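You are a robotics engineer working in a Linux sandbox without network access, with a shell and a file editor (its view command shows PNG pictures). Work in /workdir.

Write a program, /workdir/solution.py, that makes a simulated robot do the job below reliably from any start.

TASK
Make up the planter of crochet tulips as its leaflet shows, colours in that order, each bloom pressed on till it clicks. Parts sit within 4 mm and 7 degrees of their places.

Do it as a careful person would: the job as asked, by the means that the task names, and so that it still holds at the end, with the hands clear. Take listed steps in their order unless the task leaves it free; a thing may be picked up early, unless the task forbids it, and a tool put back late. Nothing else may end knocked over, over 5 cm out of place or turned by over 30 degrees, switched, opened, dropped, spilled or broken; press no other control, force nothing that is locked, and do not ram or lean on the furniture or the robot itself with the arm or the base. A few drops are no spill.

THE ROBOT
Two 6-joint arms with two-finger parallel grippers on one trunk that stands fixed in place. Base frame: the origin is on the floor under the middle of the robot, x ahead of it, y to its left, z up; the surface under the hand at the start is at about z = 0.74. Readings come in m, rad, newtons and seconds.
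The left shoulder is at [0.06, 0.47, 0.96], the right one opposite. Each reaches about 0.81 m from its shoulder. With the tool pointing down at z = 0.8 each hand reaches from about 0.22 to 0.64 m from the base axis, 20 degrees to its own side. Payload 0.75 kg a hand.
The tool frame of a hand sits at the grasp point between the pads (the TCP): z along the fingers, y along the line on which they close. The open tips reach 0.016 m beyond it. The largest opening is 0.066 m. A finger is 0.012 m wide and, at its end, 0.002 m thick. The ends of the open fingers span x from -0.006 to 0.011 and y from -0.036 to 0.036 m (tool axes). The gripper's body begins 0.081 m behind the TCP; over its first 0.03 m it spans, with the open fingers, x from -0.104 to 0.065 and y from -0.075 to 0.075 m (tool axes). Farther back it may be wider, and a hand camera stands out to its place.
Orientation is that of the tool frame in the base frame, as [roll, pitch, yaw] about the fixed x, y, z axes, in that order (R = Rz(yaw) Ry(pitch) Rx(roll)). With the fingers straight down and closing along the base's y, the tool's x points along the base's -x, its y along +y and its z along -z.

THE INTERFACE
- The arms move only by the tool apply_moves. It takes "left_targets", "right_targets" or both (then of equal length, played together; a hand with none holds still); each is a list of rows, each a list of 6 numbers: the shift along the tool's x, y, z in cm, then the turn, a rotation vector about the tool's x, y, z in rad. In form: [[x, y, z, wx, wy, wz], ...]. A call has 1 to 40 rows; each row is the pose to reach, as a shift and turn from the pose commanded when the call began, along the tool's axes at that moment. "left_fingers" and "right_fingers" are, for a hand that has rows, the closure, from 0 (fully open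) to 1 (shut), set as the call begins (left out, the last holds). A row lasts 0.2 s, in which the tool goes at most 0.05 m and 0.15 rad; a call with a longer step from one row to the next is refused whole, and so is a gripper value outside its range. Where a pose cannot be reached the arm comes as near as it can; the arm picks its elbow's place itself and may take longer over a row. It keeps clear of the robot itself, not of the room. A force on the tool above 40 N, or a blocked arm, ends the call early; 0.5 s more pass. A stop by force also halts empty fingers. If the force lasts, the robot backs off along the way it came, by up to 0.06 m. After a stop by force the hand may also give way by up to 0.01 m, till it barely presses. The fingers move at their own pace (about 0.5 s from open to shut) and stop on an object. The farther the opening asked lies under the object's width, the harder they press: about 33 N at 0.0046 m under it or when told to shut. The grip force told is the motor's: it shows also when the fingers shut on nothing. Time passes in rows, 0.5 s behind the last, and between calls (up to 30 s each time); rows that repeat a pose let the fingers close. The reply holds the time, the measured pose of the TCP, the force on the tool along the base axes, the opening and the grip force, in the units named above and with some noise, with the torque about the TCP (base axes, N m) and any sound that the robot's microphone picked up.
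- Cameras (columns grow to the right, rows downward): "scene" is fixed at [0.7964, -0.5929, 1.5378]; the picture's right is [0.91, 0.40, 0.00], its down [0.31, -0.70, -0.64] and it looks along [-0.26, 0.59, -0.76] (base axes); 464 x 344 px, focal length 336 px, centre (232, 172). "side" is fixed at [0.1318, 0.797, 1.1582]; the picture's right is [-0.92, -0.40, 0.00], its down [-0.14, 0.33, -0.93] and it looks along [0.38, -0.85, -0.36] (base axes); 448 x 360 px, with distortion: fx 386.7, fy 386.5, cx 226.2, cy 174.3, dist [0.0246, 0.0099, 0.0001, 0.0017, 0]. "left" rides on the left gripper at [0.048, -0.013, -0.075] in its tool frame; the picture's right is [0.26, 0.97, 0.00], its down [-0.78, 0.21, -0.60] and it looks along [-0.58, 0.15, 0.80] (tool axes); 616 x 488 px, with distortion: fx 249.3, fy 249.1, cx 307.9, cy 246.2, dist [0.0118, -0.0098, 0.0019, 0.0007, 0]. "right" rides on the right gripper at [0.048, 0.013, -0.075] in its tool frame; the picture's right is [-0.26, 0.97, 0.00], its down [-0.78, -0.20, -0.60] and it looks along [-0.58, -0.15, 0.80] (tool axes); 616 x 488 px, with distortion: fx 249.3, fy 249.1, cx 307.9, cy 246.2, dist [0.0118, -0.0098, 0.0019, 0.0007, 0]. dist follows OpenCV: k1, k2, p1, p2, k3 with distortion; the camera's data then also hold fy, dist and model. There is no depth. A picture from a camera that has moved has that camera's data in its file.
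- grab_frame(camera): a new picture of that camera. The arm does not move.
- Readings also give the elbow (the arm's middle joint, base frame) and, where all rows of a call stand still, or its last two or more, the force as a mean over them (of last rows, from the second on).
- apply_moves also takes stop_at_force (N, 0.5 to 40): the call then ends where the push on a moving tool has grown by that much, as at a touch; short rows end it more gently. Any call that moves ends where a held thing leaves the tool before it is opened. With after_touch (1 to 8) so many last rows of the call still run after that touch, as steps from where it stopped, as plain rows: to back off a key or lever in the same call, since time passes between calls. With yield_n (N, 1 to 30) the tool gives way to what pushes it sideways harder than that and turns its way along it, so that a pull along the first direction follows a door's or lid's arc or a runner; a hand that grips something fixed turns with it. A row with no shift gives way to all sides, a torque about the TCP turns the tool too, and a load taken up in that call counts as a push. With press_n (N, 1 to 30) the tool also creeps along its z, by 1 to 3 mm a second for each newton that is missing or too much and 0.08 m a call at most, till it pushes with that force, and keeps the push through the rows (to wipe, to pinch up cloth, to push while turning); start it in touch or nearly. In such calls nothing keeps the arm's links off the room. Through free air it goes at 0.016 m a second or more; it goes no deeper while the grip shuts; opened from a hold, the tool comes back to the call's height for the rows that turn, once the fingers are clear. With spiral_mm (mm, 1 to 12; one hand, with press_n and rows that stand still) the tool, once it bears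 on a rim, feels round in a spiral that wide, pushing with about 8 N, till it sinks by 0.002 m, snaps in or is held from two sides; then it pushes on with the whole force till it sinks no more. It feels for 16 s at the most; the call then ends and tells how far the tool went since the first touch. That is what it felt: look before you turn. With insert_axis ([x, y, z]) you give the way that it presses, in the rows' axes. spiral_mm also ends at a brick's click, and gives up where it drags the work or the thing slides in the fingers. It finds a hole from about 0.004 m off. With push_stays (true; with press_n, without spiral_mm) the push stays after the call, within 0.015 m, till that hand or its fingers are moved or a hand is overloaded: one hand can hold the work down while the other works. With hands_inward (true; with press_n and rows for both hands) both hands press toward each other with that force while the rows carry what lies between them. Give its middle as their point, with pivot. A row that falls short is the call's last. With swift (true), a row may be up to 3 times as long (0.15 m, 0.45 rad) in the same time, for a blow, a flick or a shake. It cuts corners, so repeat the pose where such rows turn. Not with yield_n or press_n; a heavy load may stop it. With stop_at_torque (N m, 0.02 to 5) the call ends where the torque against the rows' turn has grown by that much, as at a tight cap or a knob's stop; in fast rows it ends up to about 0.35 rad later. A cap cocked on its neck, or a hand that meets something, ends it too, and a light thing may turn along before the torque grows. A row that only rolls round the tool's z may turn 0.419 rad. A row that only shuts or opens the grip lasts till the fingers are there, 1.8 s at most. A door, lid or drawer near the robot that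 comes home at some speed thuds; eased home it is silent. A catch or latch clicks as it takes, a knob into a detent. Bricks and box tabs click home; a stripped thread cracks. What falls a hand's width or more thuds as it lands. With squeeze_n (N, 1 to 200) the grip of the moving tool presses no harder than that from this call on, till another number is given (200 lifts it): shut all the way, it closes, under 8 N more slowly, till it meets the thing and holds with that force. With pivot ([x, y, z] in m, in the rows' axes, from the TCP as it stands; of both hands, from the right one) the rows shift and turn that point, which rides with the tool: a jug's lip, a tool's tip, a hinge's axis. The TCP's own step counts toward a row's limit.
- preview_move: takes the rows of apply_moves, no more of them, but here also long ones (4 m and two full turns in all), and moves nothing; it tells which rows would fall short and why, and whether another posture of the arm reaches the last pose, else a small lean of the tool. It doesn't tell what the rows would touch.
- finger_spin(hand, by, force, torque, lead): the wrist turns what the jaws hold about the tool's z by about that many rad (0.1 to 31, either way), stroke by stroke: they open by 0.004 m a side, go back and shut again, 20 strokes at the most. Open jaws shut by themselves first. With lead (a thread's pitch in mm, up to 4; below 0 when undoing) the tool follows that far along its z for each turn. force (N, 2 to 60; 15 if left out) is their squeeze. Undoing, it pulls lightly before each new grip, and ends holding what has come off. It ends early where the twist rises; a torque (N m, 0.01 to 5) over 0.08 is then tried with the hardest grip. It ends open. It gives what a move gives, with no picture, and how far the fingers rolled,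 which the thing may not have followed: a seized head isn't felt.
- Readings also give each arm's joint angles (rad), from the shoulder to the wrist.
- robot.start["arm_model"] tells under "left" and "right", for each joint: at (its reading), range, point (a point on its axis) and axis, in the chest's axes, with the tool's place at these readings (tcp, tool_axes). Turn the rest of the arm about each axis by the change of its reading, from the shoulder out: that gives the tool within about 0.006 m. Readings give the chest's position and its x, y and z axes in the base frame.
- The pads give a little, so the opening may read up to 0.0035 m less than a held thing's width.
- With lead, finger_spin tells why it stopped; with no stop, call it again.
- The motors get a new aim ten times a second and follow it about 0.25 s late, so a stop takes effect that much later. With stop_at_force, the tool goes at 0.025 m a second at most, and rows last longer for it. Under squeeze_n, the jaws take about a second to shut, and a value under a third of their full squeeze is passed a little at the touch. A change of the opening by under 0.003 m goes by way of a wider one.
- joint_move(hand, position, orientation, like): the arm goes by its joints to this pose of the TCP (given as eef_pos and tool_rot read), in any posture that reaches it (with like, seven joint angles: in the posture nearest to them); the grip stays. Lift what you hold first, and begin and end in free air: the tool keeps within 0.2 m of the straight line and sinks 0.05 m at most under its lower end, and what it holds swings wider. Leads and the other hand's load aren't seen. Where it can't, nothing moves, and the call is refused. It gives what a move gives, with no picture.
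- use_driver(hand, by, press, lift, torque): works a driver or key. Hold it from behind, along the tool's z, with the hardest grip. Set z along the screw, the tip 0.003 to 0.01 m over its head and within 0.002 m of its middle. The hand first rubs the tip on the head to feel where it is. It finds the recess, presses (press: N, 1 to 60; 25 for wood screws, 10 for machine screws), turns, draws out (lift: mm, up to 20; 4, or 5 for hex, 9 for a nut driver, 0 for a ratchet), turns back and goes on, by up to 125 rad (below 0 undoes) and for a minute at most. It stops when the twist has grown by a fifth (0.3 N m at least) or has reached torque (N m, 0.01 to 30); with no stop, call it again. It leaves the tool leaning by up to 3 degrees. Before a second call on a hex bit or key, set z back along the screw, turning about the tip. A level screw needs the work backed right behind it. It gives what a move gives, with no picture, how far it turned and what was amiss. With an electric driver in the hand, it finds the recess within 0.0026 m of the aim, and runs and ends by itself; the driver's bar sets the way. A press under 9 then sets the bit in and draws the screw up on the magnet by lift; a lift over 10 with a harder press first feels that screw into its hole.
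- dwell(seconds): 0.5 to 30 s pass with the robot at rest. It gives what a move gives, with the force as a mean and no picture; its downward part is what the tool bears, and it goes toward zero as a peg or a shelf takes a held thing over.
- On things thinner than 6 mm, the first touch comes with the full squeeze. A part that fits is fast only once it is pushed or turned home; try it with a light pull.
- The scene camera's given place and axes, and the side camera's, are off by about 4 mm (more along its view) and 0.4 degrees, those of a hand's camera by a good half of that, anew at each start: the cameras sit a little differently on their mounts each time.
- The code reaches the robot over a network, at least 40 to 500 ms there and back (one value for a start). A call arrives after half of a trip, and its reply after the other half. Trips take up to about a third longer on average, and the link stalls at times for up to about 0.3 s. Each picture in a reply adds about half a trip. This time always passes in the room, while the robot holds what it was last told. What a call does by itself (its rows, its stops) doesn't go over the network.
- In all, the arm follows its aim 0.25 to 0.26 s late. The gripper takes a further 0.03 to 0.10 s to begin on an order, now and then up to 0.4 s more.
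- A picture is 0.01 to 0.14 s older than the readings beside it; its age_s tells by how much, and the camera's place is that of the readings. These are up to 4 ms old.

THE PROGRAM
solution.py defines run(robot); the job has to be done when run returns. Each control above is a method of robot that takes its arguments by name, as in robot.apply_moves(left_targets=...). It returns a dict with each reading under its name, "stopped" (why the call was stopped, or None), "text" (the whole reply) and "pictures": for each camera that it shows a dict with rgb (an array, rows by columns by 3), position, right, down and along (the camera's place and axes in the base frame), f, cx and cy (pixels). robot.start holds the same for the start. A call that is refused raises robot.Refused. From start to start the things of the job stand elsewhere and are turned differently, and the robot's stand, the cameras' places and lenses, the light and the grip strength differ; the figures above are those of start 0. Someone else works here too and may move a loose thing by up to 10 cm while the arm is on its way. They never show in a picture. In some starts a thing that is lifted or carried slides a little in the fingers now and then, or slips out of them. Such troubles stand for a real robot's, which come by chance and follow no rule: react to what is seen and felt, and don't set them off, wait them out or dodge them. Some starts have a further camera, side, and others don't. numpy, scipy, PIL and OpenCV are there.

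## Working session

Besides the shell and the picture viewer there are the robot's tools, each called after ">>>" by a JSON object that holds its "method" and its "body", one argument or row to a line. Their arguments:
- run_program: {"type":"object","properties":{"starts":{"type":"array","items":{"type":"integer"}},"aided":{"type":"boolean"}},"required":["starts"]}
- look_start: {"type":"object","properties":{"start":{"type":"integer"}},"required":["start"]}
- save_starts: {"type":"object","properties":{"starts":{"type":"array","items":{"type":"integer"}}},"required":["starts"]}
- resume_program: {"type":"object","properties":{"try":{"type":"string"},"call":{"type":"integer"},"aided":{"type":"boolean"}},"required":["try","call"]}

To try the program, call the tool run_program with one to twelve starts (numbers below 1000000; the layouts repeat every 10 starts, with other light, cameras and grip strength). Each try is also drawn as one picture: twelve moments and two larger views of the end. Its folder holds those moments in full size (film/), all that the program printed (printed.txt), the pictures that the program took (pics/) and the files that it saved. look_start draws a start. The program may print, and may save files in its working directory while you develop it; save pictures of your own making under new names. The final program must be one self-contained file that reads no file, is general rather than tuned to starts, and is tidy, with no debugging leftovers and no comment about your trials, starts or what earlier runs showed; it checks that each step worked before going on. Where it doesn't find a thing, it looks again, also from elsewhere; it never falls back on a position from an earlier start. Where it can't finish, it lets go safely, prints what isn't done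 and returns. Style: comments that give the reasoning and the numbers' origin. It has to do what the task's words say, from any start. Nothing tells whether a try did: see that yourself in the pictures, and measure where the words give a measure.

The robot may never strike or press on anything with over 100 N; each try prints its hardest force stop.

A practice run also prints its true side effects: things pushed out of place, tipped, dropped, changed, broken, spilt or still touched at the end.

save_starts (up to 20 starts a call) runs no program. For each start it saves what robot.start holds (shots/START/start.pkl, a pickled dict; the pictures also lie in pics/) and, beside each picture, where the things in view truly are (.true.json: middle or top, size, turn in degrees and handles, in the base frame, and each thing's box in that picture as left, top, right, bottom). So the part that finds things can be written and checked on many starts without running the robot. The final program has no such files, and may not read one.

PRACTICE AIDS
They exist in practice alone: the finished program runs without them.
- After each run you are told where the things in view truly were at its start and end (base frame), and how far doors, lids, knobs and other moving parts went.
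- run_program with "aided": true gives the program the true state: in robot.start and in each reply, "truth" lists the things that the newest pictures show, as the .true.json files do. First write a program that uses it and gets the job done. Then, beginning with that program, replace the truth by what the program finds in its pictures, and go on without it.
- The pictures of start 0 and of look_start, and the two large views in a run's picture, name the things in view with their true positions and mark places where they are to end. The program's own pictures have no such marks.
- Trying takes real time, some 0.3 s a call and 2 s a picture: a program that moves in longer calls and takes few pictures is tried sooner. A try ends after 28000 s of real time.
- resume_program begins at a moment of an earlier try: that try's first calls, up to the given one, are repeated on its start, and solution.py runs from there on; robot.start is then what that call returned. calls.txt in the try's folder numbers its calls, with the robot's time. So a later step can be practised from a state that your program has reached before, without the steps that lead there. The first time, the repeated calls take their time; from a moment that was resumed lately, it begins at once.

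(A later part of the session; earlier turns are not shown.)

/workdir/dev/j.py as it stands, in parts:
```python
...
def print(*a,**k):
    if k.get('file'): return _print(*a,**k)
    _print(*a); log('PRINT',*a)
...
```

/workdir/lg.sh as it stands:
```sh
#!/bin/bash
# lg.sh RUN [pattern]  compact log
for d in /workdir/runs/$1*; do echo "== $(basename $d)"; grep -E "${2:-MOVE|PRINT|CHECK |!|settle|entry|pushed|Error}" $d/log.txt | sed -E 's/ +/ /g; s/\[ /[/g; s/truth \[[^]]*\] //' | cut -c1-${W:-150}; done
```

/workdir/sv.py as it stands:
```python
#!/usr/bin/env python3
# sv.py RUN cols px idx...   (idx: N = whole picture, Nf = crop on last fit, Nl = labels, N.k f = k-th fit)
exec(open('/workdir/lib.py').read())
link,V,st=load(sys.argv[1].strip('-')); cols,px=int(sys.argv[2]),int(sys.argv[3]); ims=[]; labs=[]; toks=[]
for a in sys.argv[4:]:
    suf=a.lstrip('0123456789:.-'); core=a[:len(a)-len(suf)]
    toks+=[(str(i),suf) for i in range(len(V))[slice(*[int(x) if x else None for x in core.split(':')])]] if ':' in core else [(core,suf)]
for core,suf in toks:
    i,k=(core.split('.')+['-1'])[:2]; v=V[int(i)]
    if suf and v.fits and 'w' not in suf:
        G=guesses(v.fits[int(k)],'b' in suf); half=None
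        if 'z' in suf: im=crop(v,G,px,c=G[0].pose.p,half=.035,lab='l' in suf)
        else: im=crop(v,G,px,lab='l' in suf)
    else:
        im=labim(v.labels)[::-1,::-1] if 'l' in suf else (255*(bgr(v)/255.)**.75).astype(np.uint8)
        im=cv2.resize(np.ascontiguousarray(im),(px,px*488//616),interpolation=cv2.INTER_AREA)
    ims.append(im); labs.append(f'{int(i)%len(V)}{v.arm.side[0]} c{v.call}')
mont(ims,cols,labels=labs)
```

View /workdir/runs/043_start3/film.png

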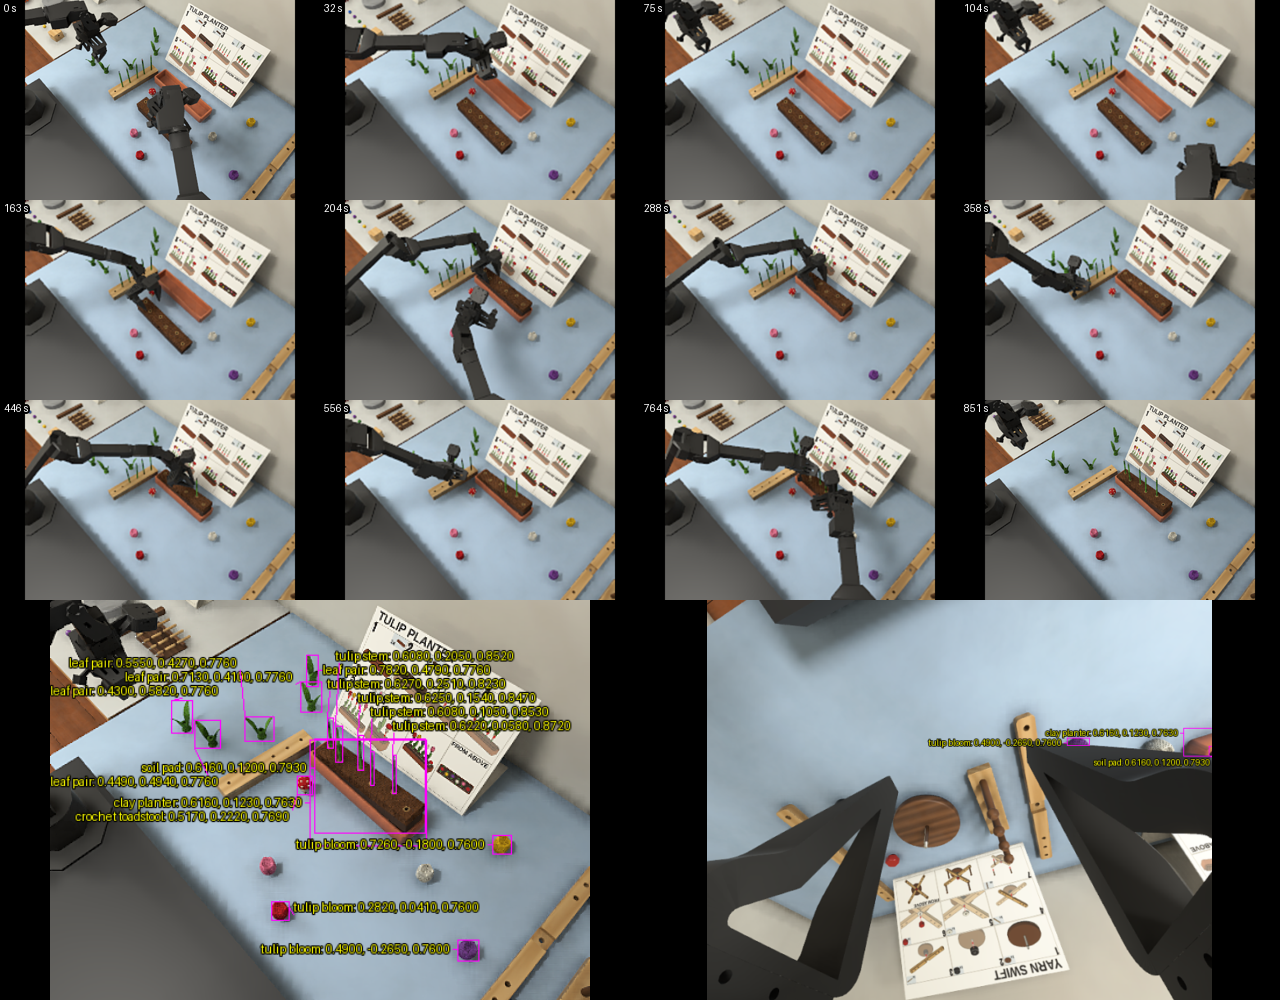

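```bash
cd /workdir; W=210 ./lg.sh 043_start7 'MOVE|PRINT|CHECK|entry|pushed|lower|fit|SITE|dragged' | head -50; W=210 ./lg.sh 043_start2 'MOVE|PRINT|CHECK|entry|pushed|lower|fit|SITE|dragged' | head -40
```

```text
== 043_start7
[66 131s] PRINT The leaflet shows, from the left: red, yellow, purple, white, pink
[66 131s] SITE [32. -2. 74.] 75.10388316735823 True
[66 131s] CHECKPOINT 66 
[66 131s] MOVE yellow bloom right 2.8 from [43.9 -24.2] rest [33.6 -32.1] h-37 t35 at [0. 0. 24.]
[69 169s] fit [30] yellow a0.67 s106 d[-0. -0.2 1. ] r[-0.1 -0. 1.1] q0.5
[78 183s] fit*22 [31] yellow a0.53 s58 d[2.3 -3. 3.4] r[-3.5 -0.2 0.8] q1.1
[81 195s] fit*22 [32] yellow a0.55 s69 d[3.6 -4. -1.5] r[-9.8 -8.8 -1. ] q0.9
[87 204s] fit [33] yellow a0.70 s108 d[-2.3 2. 0.3] r[0. -0.1 3.1] q0.5
[87 204s] CHECKPOINT 87 
[87 204s] MOVE pad right 3.8 from [36.6 -9.9] rest [36.3 -40.8] h154 t10 at [0. 0. 49.5]
[90 213s] fit [34] PAD a0.98 s555 d[-1.8 -0.1 0.4] r[-0.2 -0.1 -0. ] q0.4
[96 224s] fit [35] PAD a0.92 s421 d[0. 0.2 0.6] r[-0. -1. -0.] q0.4
[98 230s] fit [36] PAD a0.66 s307 d[-0. -0.1 0.1] r[-0.2 0.1 -0.1] q0.5
[105 242s] fit [37] PAD a0.85 s484 d[-0.4 0.5 1.1] r[-0. -0.1 0.3] q0.4
[105 242s] CHECKPOINT 105 
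[105 242s] MOVE drag right [32. -2. 74.]
[108 249s] fit [38] PLANTER a0.97 s338 d[0.2 4.5 1.3] r[-0.1 -0.1 0.1] q1.4
[123 285s] fit [39, 40] PLANTER a0.73 s558 d[-2.1 -6.8 0. ] r[-0. 0.2 0.1] q0.4
[123 285s] dragged [32.7 -2.6 74. ] 74.3189665706586 d[5.2 0.9 -0. ] yaw-106.0 tilt0 z[0.74, 0.786]
[123 285s] CHECKPOINT 123 
[123 285s] MOVE pad right 2.4 from [36.2 -40.7] slot 0 [32.7 -2.6] h74 t25 at [0. 0. 50.5]
[127 297s] fit [41] PAD a0.82 s413 d[0.5 -0.3 1.7] r[-0.1 -0.2 -0. ] q0.4
[132 307s] fit*21 [42] PAD a0.56 s224 d[1.5 -0.7 0.5] r[0.5 -0.6 -0.1] q0.6
[136 320s] fit [43, 44] PAD a0.75 s867 d[-0.3 0.5 -0.4] r[0.6 1.1 0.1] q0.4 PLANTER a0.88 s646 d[0.7 0.5 0.4] r[-0.1 0.3 -0.4] q0.6
[140 331s] entry [1.1 -0.4 38.4]
[144 336s] lower 38.4/7 38.1/10 37.9/16 37.8/17
[146 336s] fit [45, 46] PAD a0.83 s777 d[-0.3 -1.1 0. ] r[-1.5 -0.5 -0. ] q0.3
[146 336s] pushed [2.1 1.6 38.3] F None
[147 341s] PRINT Trouble: the pad did not go in.
[149 352s] CHECKPOINT 149 
[149 352s] MOVE pad right 2.4 from [33. -2.3] slot 0 [32.7 -2.5] h75 t26 at [1.2 -0.7 50.6]
[153 364s] fit [47, 48] PAD a0.78 s753 d[0.1 0.5 -3.8] r[0.4 0.3 -0.1] q0.4 PLANTER a0.91 s685 d[-0.9 -0.3 0.6] r[0.2 0.1 0.9] q0.5
[156 366s] fit [49, 50] PAD a0.73 s710 d[-0.5 0.1 -0. ] r[0.1 0.6 0. ] q0.4 PLANTER a0.90 s679 d[0.5 0.4 0.6] r[0.1 0.1 -0.2] q0.6
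[162 383s] entry [1.2 0.9 38.1]
[166 388s] lower 38.1/8 37.8/12 37.6/14 37.6/14
[168 388s] fit [51, 52] PAD a0.85 s735 d[0. -1.6 0.1] r[-2.1 -0.5 -0.1] q0.3
[168 388s] pushed [2.3 2. 37.8] F None
[169 393s] PRINT Trouble: the pad did not go in.
[171 404s] CHECKPOINT 171 
[171 404s] MOVE pad right 1.4 from [32.9 -2.2] slot 0 [32.7 -2.5] h75 t28 at [0.7 -0.8 54.4]
[175 414s] fit [53, 54] PAD a0.77 s735 d[-0.4 1.5 -2.9] r[1.2 1.4 -0. ] q0.4 PLANTER a0.91 s689 d[0.1 -0.4 0.9] r[0.2 0.2 0.2] q0.6
[188 447s] entry [0.6 0. 38.2]
[192 452s] lower 38.2/9 38.0/14 38.1/13 38.0/15
[194 452s] fit [55, 56] PAD a0.86 s773 d[0.7 -1.3 -0.4] r[-2.4 -1.4 0. ] q0.3
[194 452s] pushed [2.3 0.3 37.9] F None
[195 457s] PRINT Trouble: the pad did not go in.
[197 468s] CHECKPOINT 197 
[197 468s] MOVE pad right 0.9 from [32.9 -2.4] slot 0 [32.7 -2.6] h76 t29 at [-0.7 -0.9 57.7]
[201 478s] fit [57, 58] PAD a0.78 s741 d[-1. -0.4 0.4] r[0.4 1.5 -0.2] q0.4 PLANTER a0.92 s694 d[0.1 1. 0.7] r[0.2 0. -0. ] q0.6
== 043_start2
[66 148s] PRINT The leaflet shows, from the left: red, yellow, purple, white, pink
[66 148s] SITE [34. 8. 74.] 177.1183232201299 True
[66 148s] CHECKPOINT 66 
[66 148s] MOVE red bloom left 4.3 from [59.5 6.8] rest [37.4 36.7] h37 t35 at [0. 0. 24.]
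[69 185s] fit [30] red a0.67 s104 d[-1.8 0.9 0.5] r[-0. -0. 0.7] q0.5
[76 199s] fit*22 [31] red a0.56 s69 d[5. 1. -0.2] r[1.2 -15. -1.8] q0.7
[78 208s] fit*21 [32] red a0.59 s72 d[-0.1 -0. -0.1] r[-0.4 0.2 -0. ] q0.7
[84 219s] fit [33] red a0.70 s102 d[-1. -2.1 0.5] r[-0. 0. 1.] q0.5
[84 219s] CHECKPOINT 84 
[84 219s] MOVE drag left [34. 8. 74.]
[87 225s] fit [34] PLANTER a0.94 s359 d[-0.7 1.2 0.2] r[-0.2 -0.1 -0.5] q1.3
[100 257s] fit [35, 36] PLANTER a0.88 s650 d[0.4 0.6 0.2] r[0.1 -0.1 0.1] q0.5
[100 257s] dragged [34.9 8.8 74. ] 177.13889070629898 d[-3.4 -5.2 -0.2] yaw177.0 tilt0 z[0.74, 0.786]
[100 257s] CHECKPOINT 100 
[100 257s] MOVE pad right 5.2 from [44.6 -6.8] rest [34.5 -3.6] h-2 t25 at [0. 0. 50.5]
[103 272s] fit [37] PAD a0.97 s475 d[-1.1 1.9 0.6] r[-0.2 0.1 -0.1] q0.4
[108 282s] fit [38] PAD a0.89 s351 d[-1.4 0.1 -0. ] r[-0.1 0.1 -0. ] q0.5
[110 286s] fit [39] PAD a0.89 s346 d[0. -0.1 -0. ] r[-0.2 0. -0.1] q0.5
[117 299s] fit [40] PAD a0.94 s462 d[-0.1 -1.7 0.8] r[-0.1 0.2 0.1] q0.4
[117 299s] CHECKPOINT 117 
[117 299s] MOVE pad left 2.4 from [34.5 -3.7] slot 0 [34.9 8.8] h176 t25 at [0. 0. 50.5]
[121 313s] fit [41] PAD a0.98 s487 d[0. -1.2 1. ] r[0. 0.1 0.2] q0.4
[128 326s] fit [42] PAD a0.79 s306 d[-1.3 0.9 0.9] r[0.2 0.2 0. ] q0.5
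[133 343s] fit [43, 44] PAD a0.62 s593 d[-0.2 -0.6 -0.1] r[-1.1 0. 0.1] q0.4 PLANTER a0.69 s521 d[0.5 2.1 1. ] r[-1.1 0.6 0.5] q0.7
[137 356s] entry [0.5 0.7 38.2]
[140 361s] lower 38.2/8 38.4/13 38.4/15
[142 361s] fit*21 [45, 46] PAD a0.57 s515 d[-0.7 0.7 -0.6] r[1.2 -0.6 -0.1] q0.4
[142 361s] pushed [-0.2 1.4 37.8] F None
[143 367s] PRINT Trouble: the pad did not go in.
[145 381s] CHECKPOINT 145 
[145 381s] MOVE pad left 2.0 from [35.1 9.1] slot 0 [35. 9.] h179 t26 at [-0.1 -0.7 51.2]
[149 395s] fit [47, 48] PAD a0.64 s582 d[-0.1 -1.1 0.5] r[-1.6 -0.1 0.1] q0.4 PLANTER a0.85 s630 d[-0.2 1. -0.2] r[-0.9 0.6 -0.2] q0.6
[151 403s] entry [-0.2 1.3 38.8]
[154 407s] lower 38.8/10 38.8/14 38.7/17
[156 407s] fit*21 [49, 50] PAD a0.59 s555 d[0.5 1.1 -0.4] r[1.5 -0.6 -0.2] q0.4
[156 407s] pushed [0.2 2.3 38.5] F None
[157 414s] PRINT Trouble: the pad did not go in.
[159 428s] CHECKPOINT 159 
[159 428s] MOVE pad left 2.0 from [35. 9.3] slot 0 [35. 9.1] h178 t26 at [-0.3 -0.6 51.1]
```

```bash
cd /workdir; W=200 ./lg.sh 043_start5 'MOVE|PRINT|CHECK|entry|pushed|!' | head -120
```

```text
== 043_start5
[66 120s] PRINT The leaflet shows, from the left: red, yellow, purple, white, pink
[66 120s] CHECKPOINT 66 
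[66 120s] MOVE pad right 3.5 from [34.1 -0.3] rest [26.6 6.4] h109 t25 at [0. 0. 50.5]
[84 183s] CHECKPOINT 84 
[84 183s] MOVE drag right [52. -2. 74.]
[101 215s] CHECKPOINT 101 
[101 215s] MOVE pad right 2.7 from [26.7 6.5] slot 0 [52.8 -2.9] h71 t25 at [0. 0. 50.5]
[122 259s] entry [-0.7 0.4 33.4]
[137 274s] pushed [0. 0.6 0.7] F None
[141 279s] CHECK 0 pad True True [1.4 1.4 -0.6] [-0.4 -1.2 0. ] d[-2.5 -0.9 -0.6] yaw72.0 tilt0 z[0.748, 0.8]
[142 285s] CHECKPOINT 142 
[142 285s] MOVE stem left 0.5 from [47.9 17.6] slot 5 [51.1 -10.1] h-47 t45 at [0. 0. 54.]
[158 320s] entry [-0.2 -0.5 21.6]
[173 336s] pushed [2.3 -1.3 2.3] F None
[177 341s] CHECK 5 stem True True [1.6 -0.5 0. ] [0.2 0.4 0. ] d[-2.3 -1.9 -0.5] yaw-153.0 tilt0 z[0.776, 0.911]
[178 346s] CHECKPOINT 178 
[178 346s] MOVE stem left 0.5 from [52.1 17.6] slot 4 [51.1 -4.8] h-33 t45 at [0. 0. 70.]
[198 387s] entry [1.2 -1.1 35.3]
[214 404s] pushed [1. -1. 1.2] F None
[218 409s] CHECK 4 stem True True [1.1 -0.6 0. ] [-0.4 -1.3 -0. ] d[-2.4 -2.6 -0.8] yaw-140.0 tilt0 z[0.764, 0.899]
[219 415s] CHECKPOINT 219 
[219 415s] MOVE stem left 0.5 from [56.3 17.6] slot 3 [54.1 -0.5] h-62 t45 at [0. 0. 70.]
[241 462s] entry [1.1 -0.4 35.2]
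[264 484s] pushed [0.4 -0.1 2.5] F None
[268 489s] CHECK 3 stem True True [0.5 -0.8 0. ] [-0.2 -1.1 -0. ] d[-2. -1.7 -0.6] yaw-174.0 tilt0 z[0.764, 0.899]
[269 494s] CHECKPOINT 269 
[269 494s] MOVE stem left 0.5 from [60.5 17.6] slot 1 [57.2 9. ] h-2 t45 at [0. 0. 70.]
[293 537s] entry [0.7 -0.8 44.1]
[308 553s] pushed [1.1 0.1 1.1] F None
[312 558s] CHECK 1 stem True True [0.9 0.2 0. ] [-0.3 -1.4 -0. ] d[-2.3 -2.3 -0.2] yaw-108.0 tilt0 z[0.754, 0.889]
[313 564s] CHECKPOINT 313 
[313 564s] MOVE stem left 0.0 from [64.7 17.6] slot 2 [54.2 4.6] h-17 t38 at [0. 0. 54.]
[333 602s] entry [1. 0.6 21.6]
[347 616s] pushed [-0.5 0.6 1.7] F None
[351 621s] CHECK 2 stem True True [0.6 0.2 0. ] [0.8 0.5 -0. ] d[-1.7 -1.9 1. ] yaw-99.0 tilt2 z[0.776, 0.911]
[352 627s] CHECKPOINT 352 
[352 627s] MOVE leaf pair left 2.4 from [30.6 20.5] slot 6 [57.2 9. ] h-18 t40 at [0. 0. 17.]
[355 638s] ! apply_moves ['heard: thud']
[368 665s] entry [0.2 -1.5 86.1]
[382 679s] pushed [0.9 -0.6 2.5] F None
[386 684s] CHECK 6 leaf pair True True [0.9 -0.8 2.5] [0. -0.4 -1.1] d[-1.6 -2.4 -1.7] yaw71.0 tilt0 z[0.8, 0.872]
[387 690s] CHECKPOINT 387 
[387 690s] MOVE leaf pair left 2.2 from [54.9 35. ] slot 8 [54.1 -0.7] h-18 t52 at [0. 0. 17.]
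[405 726s] entry [1.8 -0.7 97.2]
[420 741s] pushed [0.9 -0.4 2.1] F None
[424 746s] CHECK 8 leaf pair True True [0.7 -0.3 1.8] [0.4 -0.7 0.2] d[-2.3 -2.5 -1.4] yaw72.0 tilt0 z[0.8, 0.872]
[425 751s] CHECKPOINT 425 
[425 751s] MOVE leaf pair left 5.8 from [34.6 36.4] rest [36.1 7.5] h31 t49 at [2.5 17.5 46. ]
[444 794s] CHECKPOINT 444 
[444 794s] MOVE leaf pair right 1.8 from [36.4 7.6] slot 10 [51.3 -10.2] h-18 t40 at [0. 0. 17.]
[462 836s] entry [-0.6 0.3 107.7]
[475 849s] pushed [-0.6 -0.2 2.4] F None
[479 853s] CHECK 10 leaf pair True True [-1. -0.4 1.9] [0.2 -0.6 1.3] d[-1.8 -2.4 -1.8] yaw72.0 tilt0 z[0.8, 0.872]
[480 859s] CHECKPOINT 480 
[480 859s] MOVE leaf pair left 5.3 from [67.8 34.6] rest [62.8 35.5] h47 t58 at [2.5 17.5 46. ]
[501 900s] CHECKPOINT 501 
[501 900s] MOVE leaf pair left 1.9 from [63.1 35.5] slot 7 [54.3 4.6] h-17 t40 at [0. 0. 17.]
[517 934s] entry [1.4 -0. 108. ]
[531 948s] pushed [0.7 0.1 2.2] F None
[535 953s] CHECK 7 leaf pair True True [0.7 0.4 2. ] [-0. -0.2 -0.1] d[-0.9 -2. -1.5] yaw73.0 tilt0 z[0.8, 0.872]
[536 958s] CHECKPOINT 536 
[536 958s] MOVE leaf pair left 6.4 from [73.6 21.9] rest [60.9 31.7] h-73 t49 at [-2.5 17.5 46. ]
[557 996s] CHECKPOINT 557 
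[557 996s] MOVE leaf pair left 2.1 from [61.1 31.6] slot 9 [51.1 -4.9] h-18 t52 at [0. 0. 17.]
[577 1038s] entry [-1. -0.3 96.5]
[592 1053s] pushed [0.4 -1.1 0.8] F None
[596 1058s] CHECK 9 leaf pair True True [0.1 -0.6 0.2] [0.4 -0.9 -0.5] d[-1. -1.6 -0.1] yaw-108.0 tilt0 z[0.8, 0.872]
[597 1064s] CHECKPOINT 597 
[597 1064s] MOVE red bloom right 3.1 from [30.4 -26.1] slot 11 [57.2 8.9] h41 t62 at [0. 0. 28.]
[617 1111s] entry [0.3 -0.3 8. ]
[621 1116s] ! apply_moves ['heard: snap']
[622 1117s] pushed [0.5 0.5 2.1] F [5.2, 6.0, -1.3]
[626 1121s] CHECK 11 red bloom True True [-0.2 0.9 1.7] [-0.5 -0.2 0. ] d[-2.4 -2.2 -0.8] yaw-75.0 tilt0 z[0.877, 0.917]
[627 1126s] CHECKPOINT 627 
[627 1126s] MOVE yellow bloom left 0.1 from [33.2 -11.7] slot 12 [54.3 4.7] h-33 t35 at [0. 0. 24.]
[654 1184s] entry [0.8 -0.5 10.4]
[658 1188s] ! apply_moves ['heard: snap']
[659 1190s] pushed [1.4 -0.1 0.5] F [-0.4, 0.9, -0.9]
[663 1194s] CHECK 12 yellow bloom True True [4. 2.3 0.8] [-1. 2. 0.] d[-2. -2.2 -0.3] yaw177.0 tilt3 z[0.898, 0.94]
[664 1199s] CHECKPOINT 664 
[664 1199s] MOVE purple bloom right 0.1 from [44.4 -40.2] slot 13 [54.2 -0.6] h27 t45 at [0. 0. 24.]
[694 1268s] entry [0.6 -0.2 11.3]
[698 1272s] ! apply_moves ['heard: snap']
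[699 1273s] pushed [1.8 0.5 1. ] F [-2.0, -3.7, 0.3]
[703 1278s] CHECK 13 purple bloom True True [-0.5 -1.1 1.4] [0.7 -0.3 -0. ] d[-1.3 -1.7 -0.9] yaw131.0 tilt1 z[0.887, 0.927]
[704 1283s] CHECKPOINT 704 
[704 1283s] MOVE white bloom right 0.0 from [51.4 -25.4] slot 14 [51. -4.8] h26 t35 at [0. 0. 24.]
[723 1328s] PRINT Trouble: the white bloom can't be made out in the fingers.
[725 1339s] CHECKPOINT 725 
[725 1339s] MOVE white bloom right 0.0 from [51. -4.7] slot 14 [51. -4.8] h27 t35 at [0. -0. 24.5]
[733 1363s] PRINT Trouble: the white bloom can't be made out in the fingers.
[735 1375s] CHECKPOINT 735 
[735 1375s] MOVE white bloom right 0.0 from [51. -4.8] slot 14 [51. -4.8] h27 t35 at [0. -0. 24.5]
[743 1399s] PRINT Trouble: the white bloom can't be made out in the fingers.
[745 1410s] CHECKPOINT 745 
[745 1410s] MOVE white bloom right 0.0 from [51.1 -4.8] slot 14 [51. -4.8] h27 t35 at [0. -0. 24.5]
[753 1431s] PRINT Trouble: the white bloom can't be made out in the fingers.
[753 1431s] PRINT Giving up: too much went wrong
[754 1438s] MOVE white bloom right 2.9 from [51.1 -4.7] rest [40.1 -4.3] h-13 t35 at [0. -0. 24.5]
```

```bash
cd /workdir; sed -n 75,139p src/17_shapes.py; cat src/40_fitting.py; ./sv.py 043_start7 2 600 43 44 45 46
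```

```text
                points.append(random.dirichlet([1] * 3, int(area / MM ** 2 / 2 + longest / MM)) @ triangle)
        points = np.vstack(points)
        points = points[self.gap(points) > -0.3 * MM]
        return points[np.unique(np.floor(points / (4 * MM)), axis=0, return_index=True)[1]]


def lathe(*profile, at=(0, 0), sides=20):
    """Corners of a turned piece, from (radius, height) pairs."""
    angles = 2 * np.pi * np.arange(sides) / sides
    grown = 1 + (np.pi / sides) ** 2 / 6  # the polygon is as wide as the circle on average
    return [(at[0] + grown * r * np.cos(a), at[1] + grown * r * np.sin(a), z) for r, z in profile for a in angles]


def block(x, y, z):
    return list(itertools.product(x, y, z))


def slab(long, wide, z, bevel=0.0):
    """A block about the z axis, with its upright edges bevelled."""
    a, b = long / 2, wide / 2
    return block((-a, a), (bevel - b, b - bevel), z) + block((bevel - a, a - bevel), (-b, b), z)


def blades():
    """A leaf pair's two blades; each station is (outward, height, width)."""
    stations = [(9.4, 20, 12.5), (13.5, 36, 18.4), (21.6, 56, 16), (33.3, 71, 6)]
    return [[(x * w / 2, side * (y + thick), z) for y, z, w in pair for x in (-1, 1) for thick in (-1, 1)]
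            for side in (-1, 1) for pair in zip(stations, stations[1:])]


HOLES = np.array([(125 - 50 * k, 8 * (-1) ** (k + 1), 52.5) for k in range(6)]) * MM
# The holes differ in depth, as the tulips on the leaflet do in height: so much higher than the middle ones a stem stands.
STEM_RISES = np.array([-10, 12, 0, 0, 12]) * MM

PLANTER = Solid([("clay", slab(301, 69, (0,), 6) + slab(309, 77, (4, 43.5), 6.5) + slab(304, 72, (46,), 6))], 7 * MM)
EYELET_RINGS = [("wood", lathe((7.6, 52.3), (7.6, 52.5), at=hole / MM, sides=16)) for hole in HOLES]
EYELETS = Solid(EYELET_RINGS)  # all that shows well of the pad once it is in the planter
PAD = Solid([("soil dark", slab(287, 55, (0, 52.3)) + slab(290, 58, (4, 50)))] + EYELET_RINGS, 7 * MM)
RACK = Solid([("wood other soil dark white", slab(260, 50, (0, 30), 2))], 7 * MM)
STEM = Solid([("wood", lathe((1.75, 0), (3.25, 7), (3.25, 22), sides=12)),
              ("green", lathe((3.3, 22), (3.3, 121.5), sides=12)),
              ("", lathe((1.8, 121.5), (1.8, 135), sides=8))])
LEAVES = Solid([("green", corners)
                for corners in [lathe((12, 0), (12, 4.5)), lathe((9.2, 4.5), (9.2, 25))] + blades()])
TOADSTOOL = Solid([("wood", lathe((1.75, 0), (3.25, 7), (3.25, 20), sides=12)),
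                   ("white", lathe((9.7, 20), (8.2, 39))),
                   ("red", lathe((15.3, 39), (16.8, 43), (15.1, 50), (8.6, 56), (2.7, 59)))])
BLOOMS = {colour: Solid([("green", lathe((10, 0), (12.5, 4))),
                         (colour, lathe((12.6, 4), (16.3, 12), (17.1, 22), (15.9, 33), (13.8, 40)))])
          for colour in ("red", "yellow", "purple", "white", "pink")}

# The hand in the tool frame. FINGER is the one on the +y side with the jaws shut.
FINGER = Solid([("", block((-1, 10), (0, 2), (16, 8)) + block((-26, 27), (3, 29), (-45, -81)))])
HAND_BODY = Solid([("", block((42, 66), (-35, 35), (-100, -69))),  # the camera
                   ("", block((-38, 42), (-75, 75), (-100, -75))),  # the fingers' rail
                   ("", block((-104, -38), (-30, 30), (-135, -85))),  # the bracket on top
                   ("", block((-38, 38), (-40, 40), (-235, -100)))])  # motor and wrist


def hand_entry(tool, opening, eye, rays, swell=0.0, body=True):
    """How far along each ray from eye a hand is met (inf if it is missed)."""
    eye, rays = tool.local(eye), rays @ tool.R
    met = [FINGER.entries(eye * mirror - [0, opening / 2, 0], rays * mirror, swell)
           for mirror in np.array([[1, 1, 1], [1, -1, 1]])]
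    return np.concatenate(met + [HAND_BODY.entries(eye, rays, swell)] * body, axis=-1).min(-1)


# ----------------------------------------------------------------------------
# Measuring parts: their outlines are fitted to the colour edges in the pictures
# ----------------------------------------------------------------------------

@dataclass
class Guess:
    """Where a shape is thought to be, and by how much that may be off.

    spread holds the likely shifts along and turns about the axes of frame (by
    default the base's axes at the shape's origin). The parts in screens may hide
    some of the shape; those in rivals have its colour, and spoil its outline from behind too.
    """
    shape: Solid
    pose: Pose
    spread: np.ndarray
    frame: Pose = None
    screens: list = ()
    rivals: list = ()
    agreement: float = 0.0  # after a fit: the share of its outline that the pictures confirm
    shown: float = 0.0  # and how long the confirmed outline is, in all views together
    covariance: np.ndarray = None

    def __post_init__(self):
        self.frame = self.frame or Pose(self.pose.p, np.eye(3))

    def doubt(self, point):
        """After a fit: the standard error of a point of the shape, in the worst level direction."""
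        lever = self.frame.local(self.pose.place(point))
        J = (self.frame.R @ np.c_[np.eye(3), -cross_matrix(lever)])[:2]
        return np.sqrt(np.linalg.eigvalsh(J @ self.covariance @ J.T)[-1])


def spread(shift_mm, turn_degrees):
    return np.r_[np.broadcast_to(shift_mm, 3) * MM, np.broadcast_to(turn_degrees, 3) * DEG]


@dataclass
class Trace:
    """The part of an outline that no hand hides, and how far out its edge is seen (or nan)."""
    points: np.ndarray
    outward: np.ndarray
    span: np.ndarray
    piece: np.ndarray
    pixel: np.ndarray
    offset: np.ndarray


def trace(guess, view, reach, fine):
    """Look across the outline, up to reach each way, for where the piece's colour ends."""
    points, outward, span, piece = guess.shape.outline(guess.pose.local(view.pose.p))
    points, outward = guess.pose.place(points), outward @ guess.pose.R.T
    rays, usable = unit(points - view.pose.p), np.ones(len(points), bool)
    for part in guess.screens:
        usable &= part.met(view.pose.p, rays, 1.5 * MM) > (1 if part in guess.rivals else length(points - view.pose.p))
    points, outward, span, piece = points[usable], outward[usable], span[usable], piece[usable]
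    pixel, at = view.pixel_size(points), view.project(points)
    across = (view.project(points + 0.1 * MM * outward) - at) / (0.1 * MM)
    pace = np.maximum(reach / 10, 0.45 * pixel)
    ticks = np.arange(-14.5, 15)
    labels = view.labels_at(at[:, None] + (pace[:, None] * ticks)[..., None] * across[:, None])
    own, hidden = guess.shape.accepts[piece[:, None], labels], labels == COLOUR["hidden"]

    def windows(flags):
        return np.lib.stride_tricks.sliding_window_view(flags, 5, axis=1).mean(-1)

    places = ticks[5:-4] - 0.5
    drop = windows(own)[:, :-5] - windows(own)[:, 5:] - 2 * windows(hidden)[:, 5:]
    best = (drop - 0.02 * np.abs(places)).argmax(1)
    found = drop[np.arange(len(best)), best] > 0.5
    offset = np.where(found, places[best] * pace, np.nan)
    if fine and found.any():
        offset[found] = sharpen(view, at[found], across[found], offset[found])
    plain = found | ~hidden[:, 10:20].any(1)
    return Trace(points[plain], outward[plain], span[plain], piece[plain], pixel[plain], offset[plain])


def sharpen(view, at, across, offset):
    """Place edges to a fraction of a pixel: add up how much of the inner colour lies across each."""
    ticks = np.linspace(-2.75, 2.75, 12)
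    pixel = 1 / length(across)
    for _ in range(3):
        places = offset[:, None] + pixel[:, None] * ticks
        colours = view.colours_at(at[:, None] + places[..., None] * across[:, None])
        outer = colours[:, -2:].mean(1)
        contrast = colours[:, :2].mean(1) - outer
        share = apply(colours[:, 2:-2] - outer[:, None], contrast) / (length(contrast)[:, None] ** 2 + 1)
        offset = offset + pixel * np.clip((np.clip(share, -0.2, 1.2) - 0.5).sum(1) / 2, -1, 1)
    return np.where(length(contrast) > 12, offset, np.nan)


def fit(guesses, views, reach=8 * MM):
    """Move the guesses till their outlines lie on the edges in all views.

    Each view may turn by the 2 mrad that calibration leaves open. Shapes that are
    fitted together share that error, so it drops out of the way between them.
    """
    count = 6 * len(guesses)
    scale = np.r_[np.concatenate([guess.spread for guess in guesses]), [2e-3] * 3 * len(views)]
    starts, x = [guess.frame.inverse() @ guess.pose for guess in guesses], np.zeros(len(scale))
    reaches = list(reach * 0.7 ** np.arange(max(np.log(reach / (2 * MM)) / np.log(1 / 0.7), 1))) + [0] * 3
    for reach in reaches:
        normal, slope = np.diag(scale ** -2), -x / scale ** 2
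        for k, guess in enumerate(guesses):
            seen = guess.shown = 0.0
            for j, view in enumerate(views):
                edge = trace(guess, view, max(reach, 2 * MM), fine=not reach)
                seen += edge.span.sum()
                found = np.isfinite(edge.offset)
                points, outward, span = edge.points[found], edge.outward[found], edge.span[found]
                facing = outward @ guess.frame.R
                J = np.c_[facing, np.cross(guess.frame.local(points) - x[6 * k:6 * k + 3], facing),
                          np.cross(points - view.pose.p, outward)]
                index = np.r_[6 * k:6 * k + 6, count + 3 * j:count + 3 * j + 3]
                miss = edge.offset[found] - J[:, 6:] @ x[index[6:]]
                # An edge is good to half a pixel, and stitches make it 0.4 mm rough.
                noise = np.hypot(0.5 * edge.pixel[found], 0.4 * MM)
                weight = span / (4 * MM) / noise ** 2 / (1 + (miss / (1.5 * noise + reach / 2)) ** 2) ** 2
                normal[np.ix_(index, index)] += J.T * weight @ J
                slope[index] += J.T * weight @ miss
                guess.shown += span[np.abs(miss) < 2 * noise].sum()
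            guess.agreement = guess.shown / (seen + 10 * MM)
        covariance = np.linalg.inv(normal)
        x += covariance @ slope
        for k, guess in enumerate(guesses):
            own = slice(6 * k, 6 * k + 6)
            guess.pose = guess.frame @ Pose(x[own][:3], turn(x[own][3:])) @ starts[k]
            guess.covariance = covariance[own, own]


def fit_widely(guesses, views, reach):
    """Like fit, but a guess that fits badly is also tried from starts that lie a few times its spread away."""
    firsts, random = [replace(guess, spread=2 * guess.spread) for guess in guesses], np.random.default_rng(0)
    fit(guesses, views, reach)
    moved = False
    for guess, first in zip(guesses, firsts):
        best = guess
        for x in random.normal(size=(20, 6)) * 1.3 * first.spread:
            if best.agreement > 0.6:
                break
            other = replace(first, pose=first.frame @ Pose(x[:3], turn(x[3:])) @ first.frame.inverse() @ first.pose)
            fit([other], views, reach)
            if other.agreement * other.shown > 1.3 * best.agreement * best.shown:
                best, moved = other, True
        guess.pose = best.pose
    if moved:
        fit(guesses, views, 2 * MM)
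```

View /workdir/v/m.png

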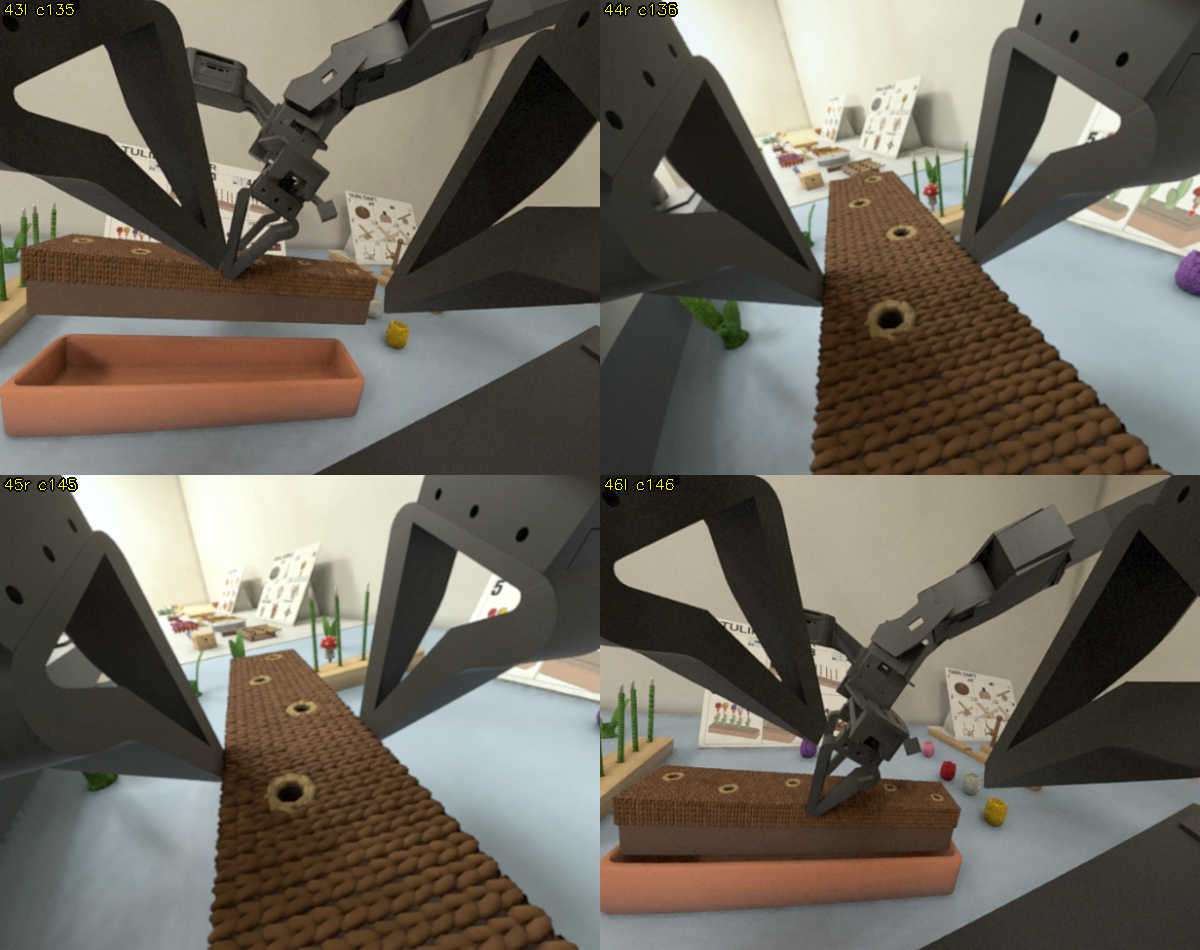

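```bash
cd /workdir; ./sv.py 043_start7 1 1100 43f 46f; python - <<'E'
from PIL import Image
im=Image.open('/workdir/v/m.png'); print(im.size)
E
```

```text
(1100, 2200)
```

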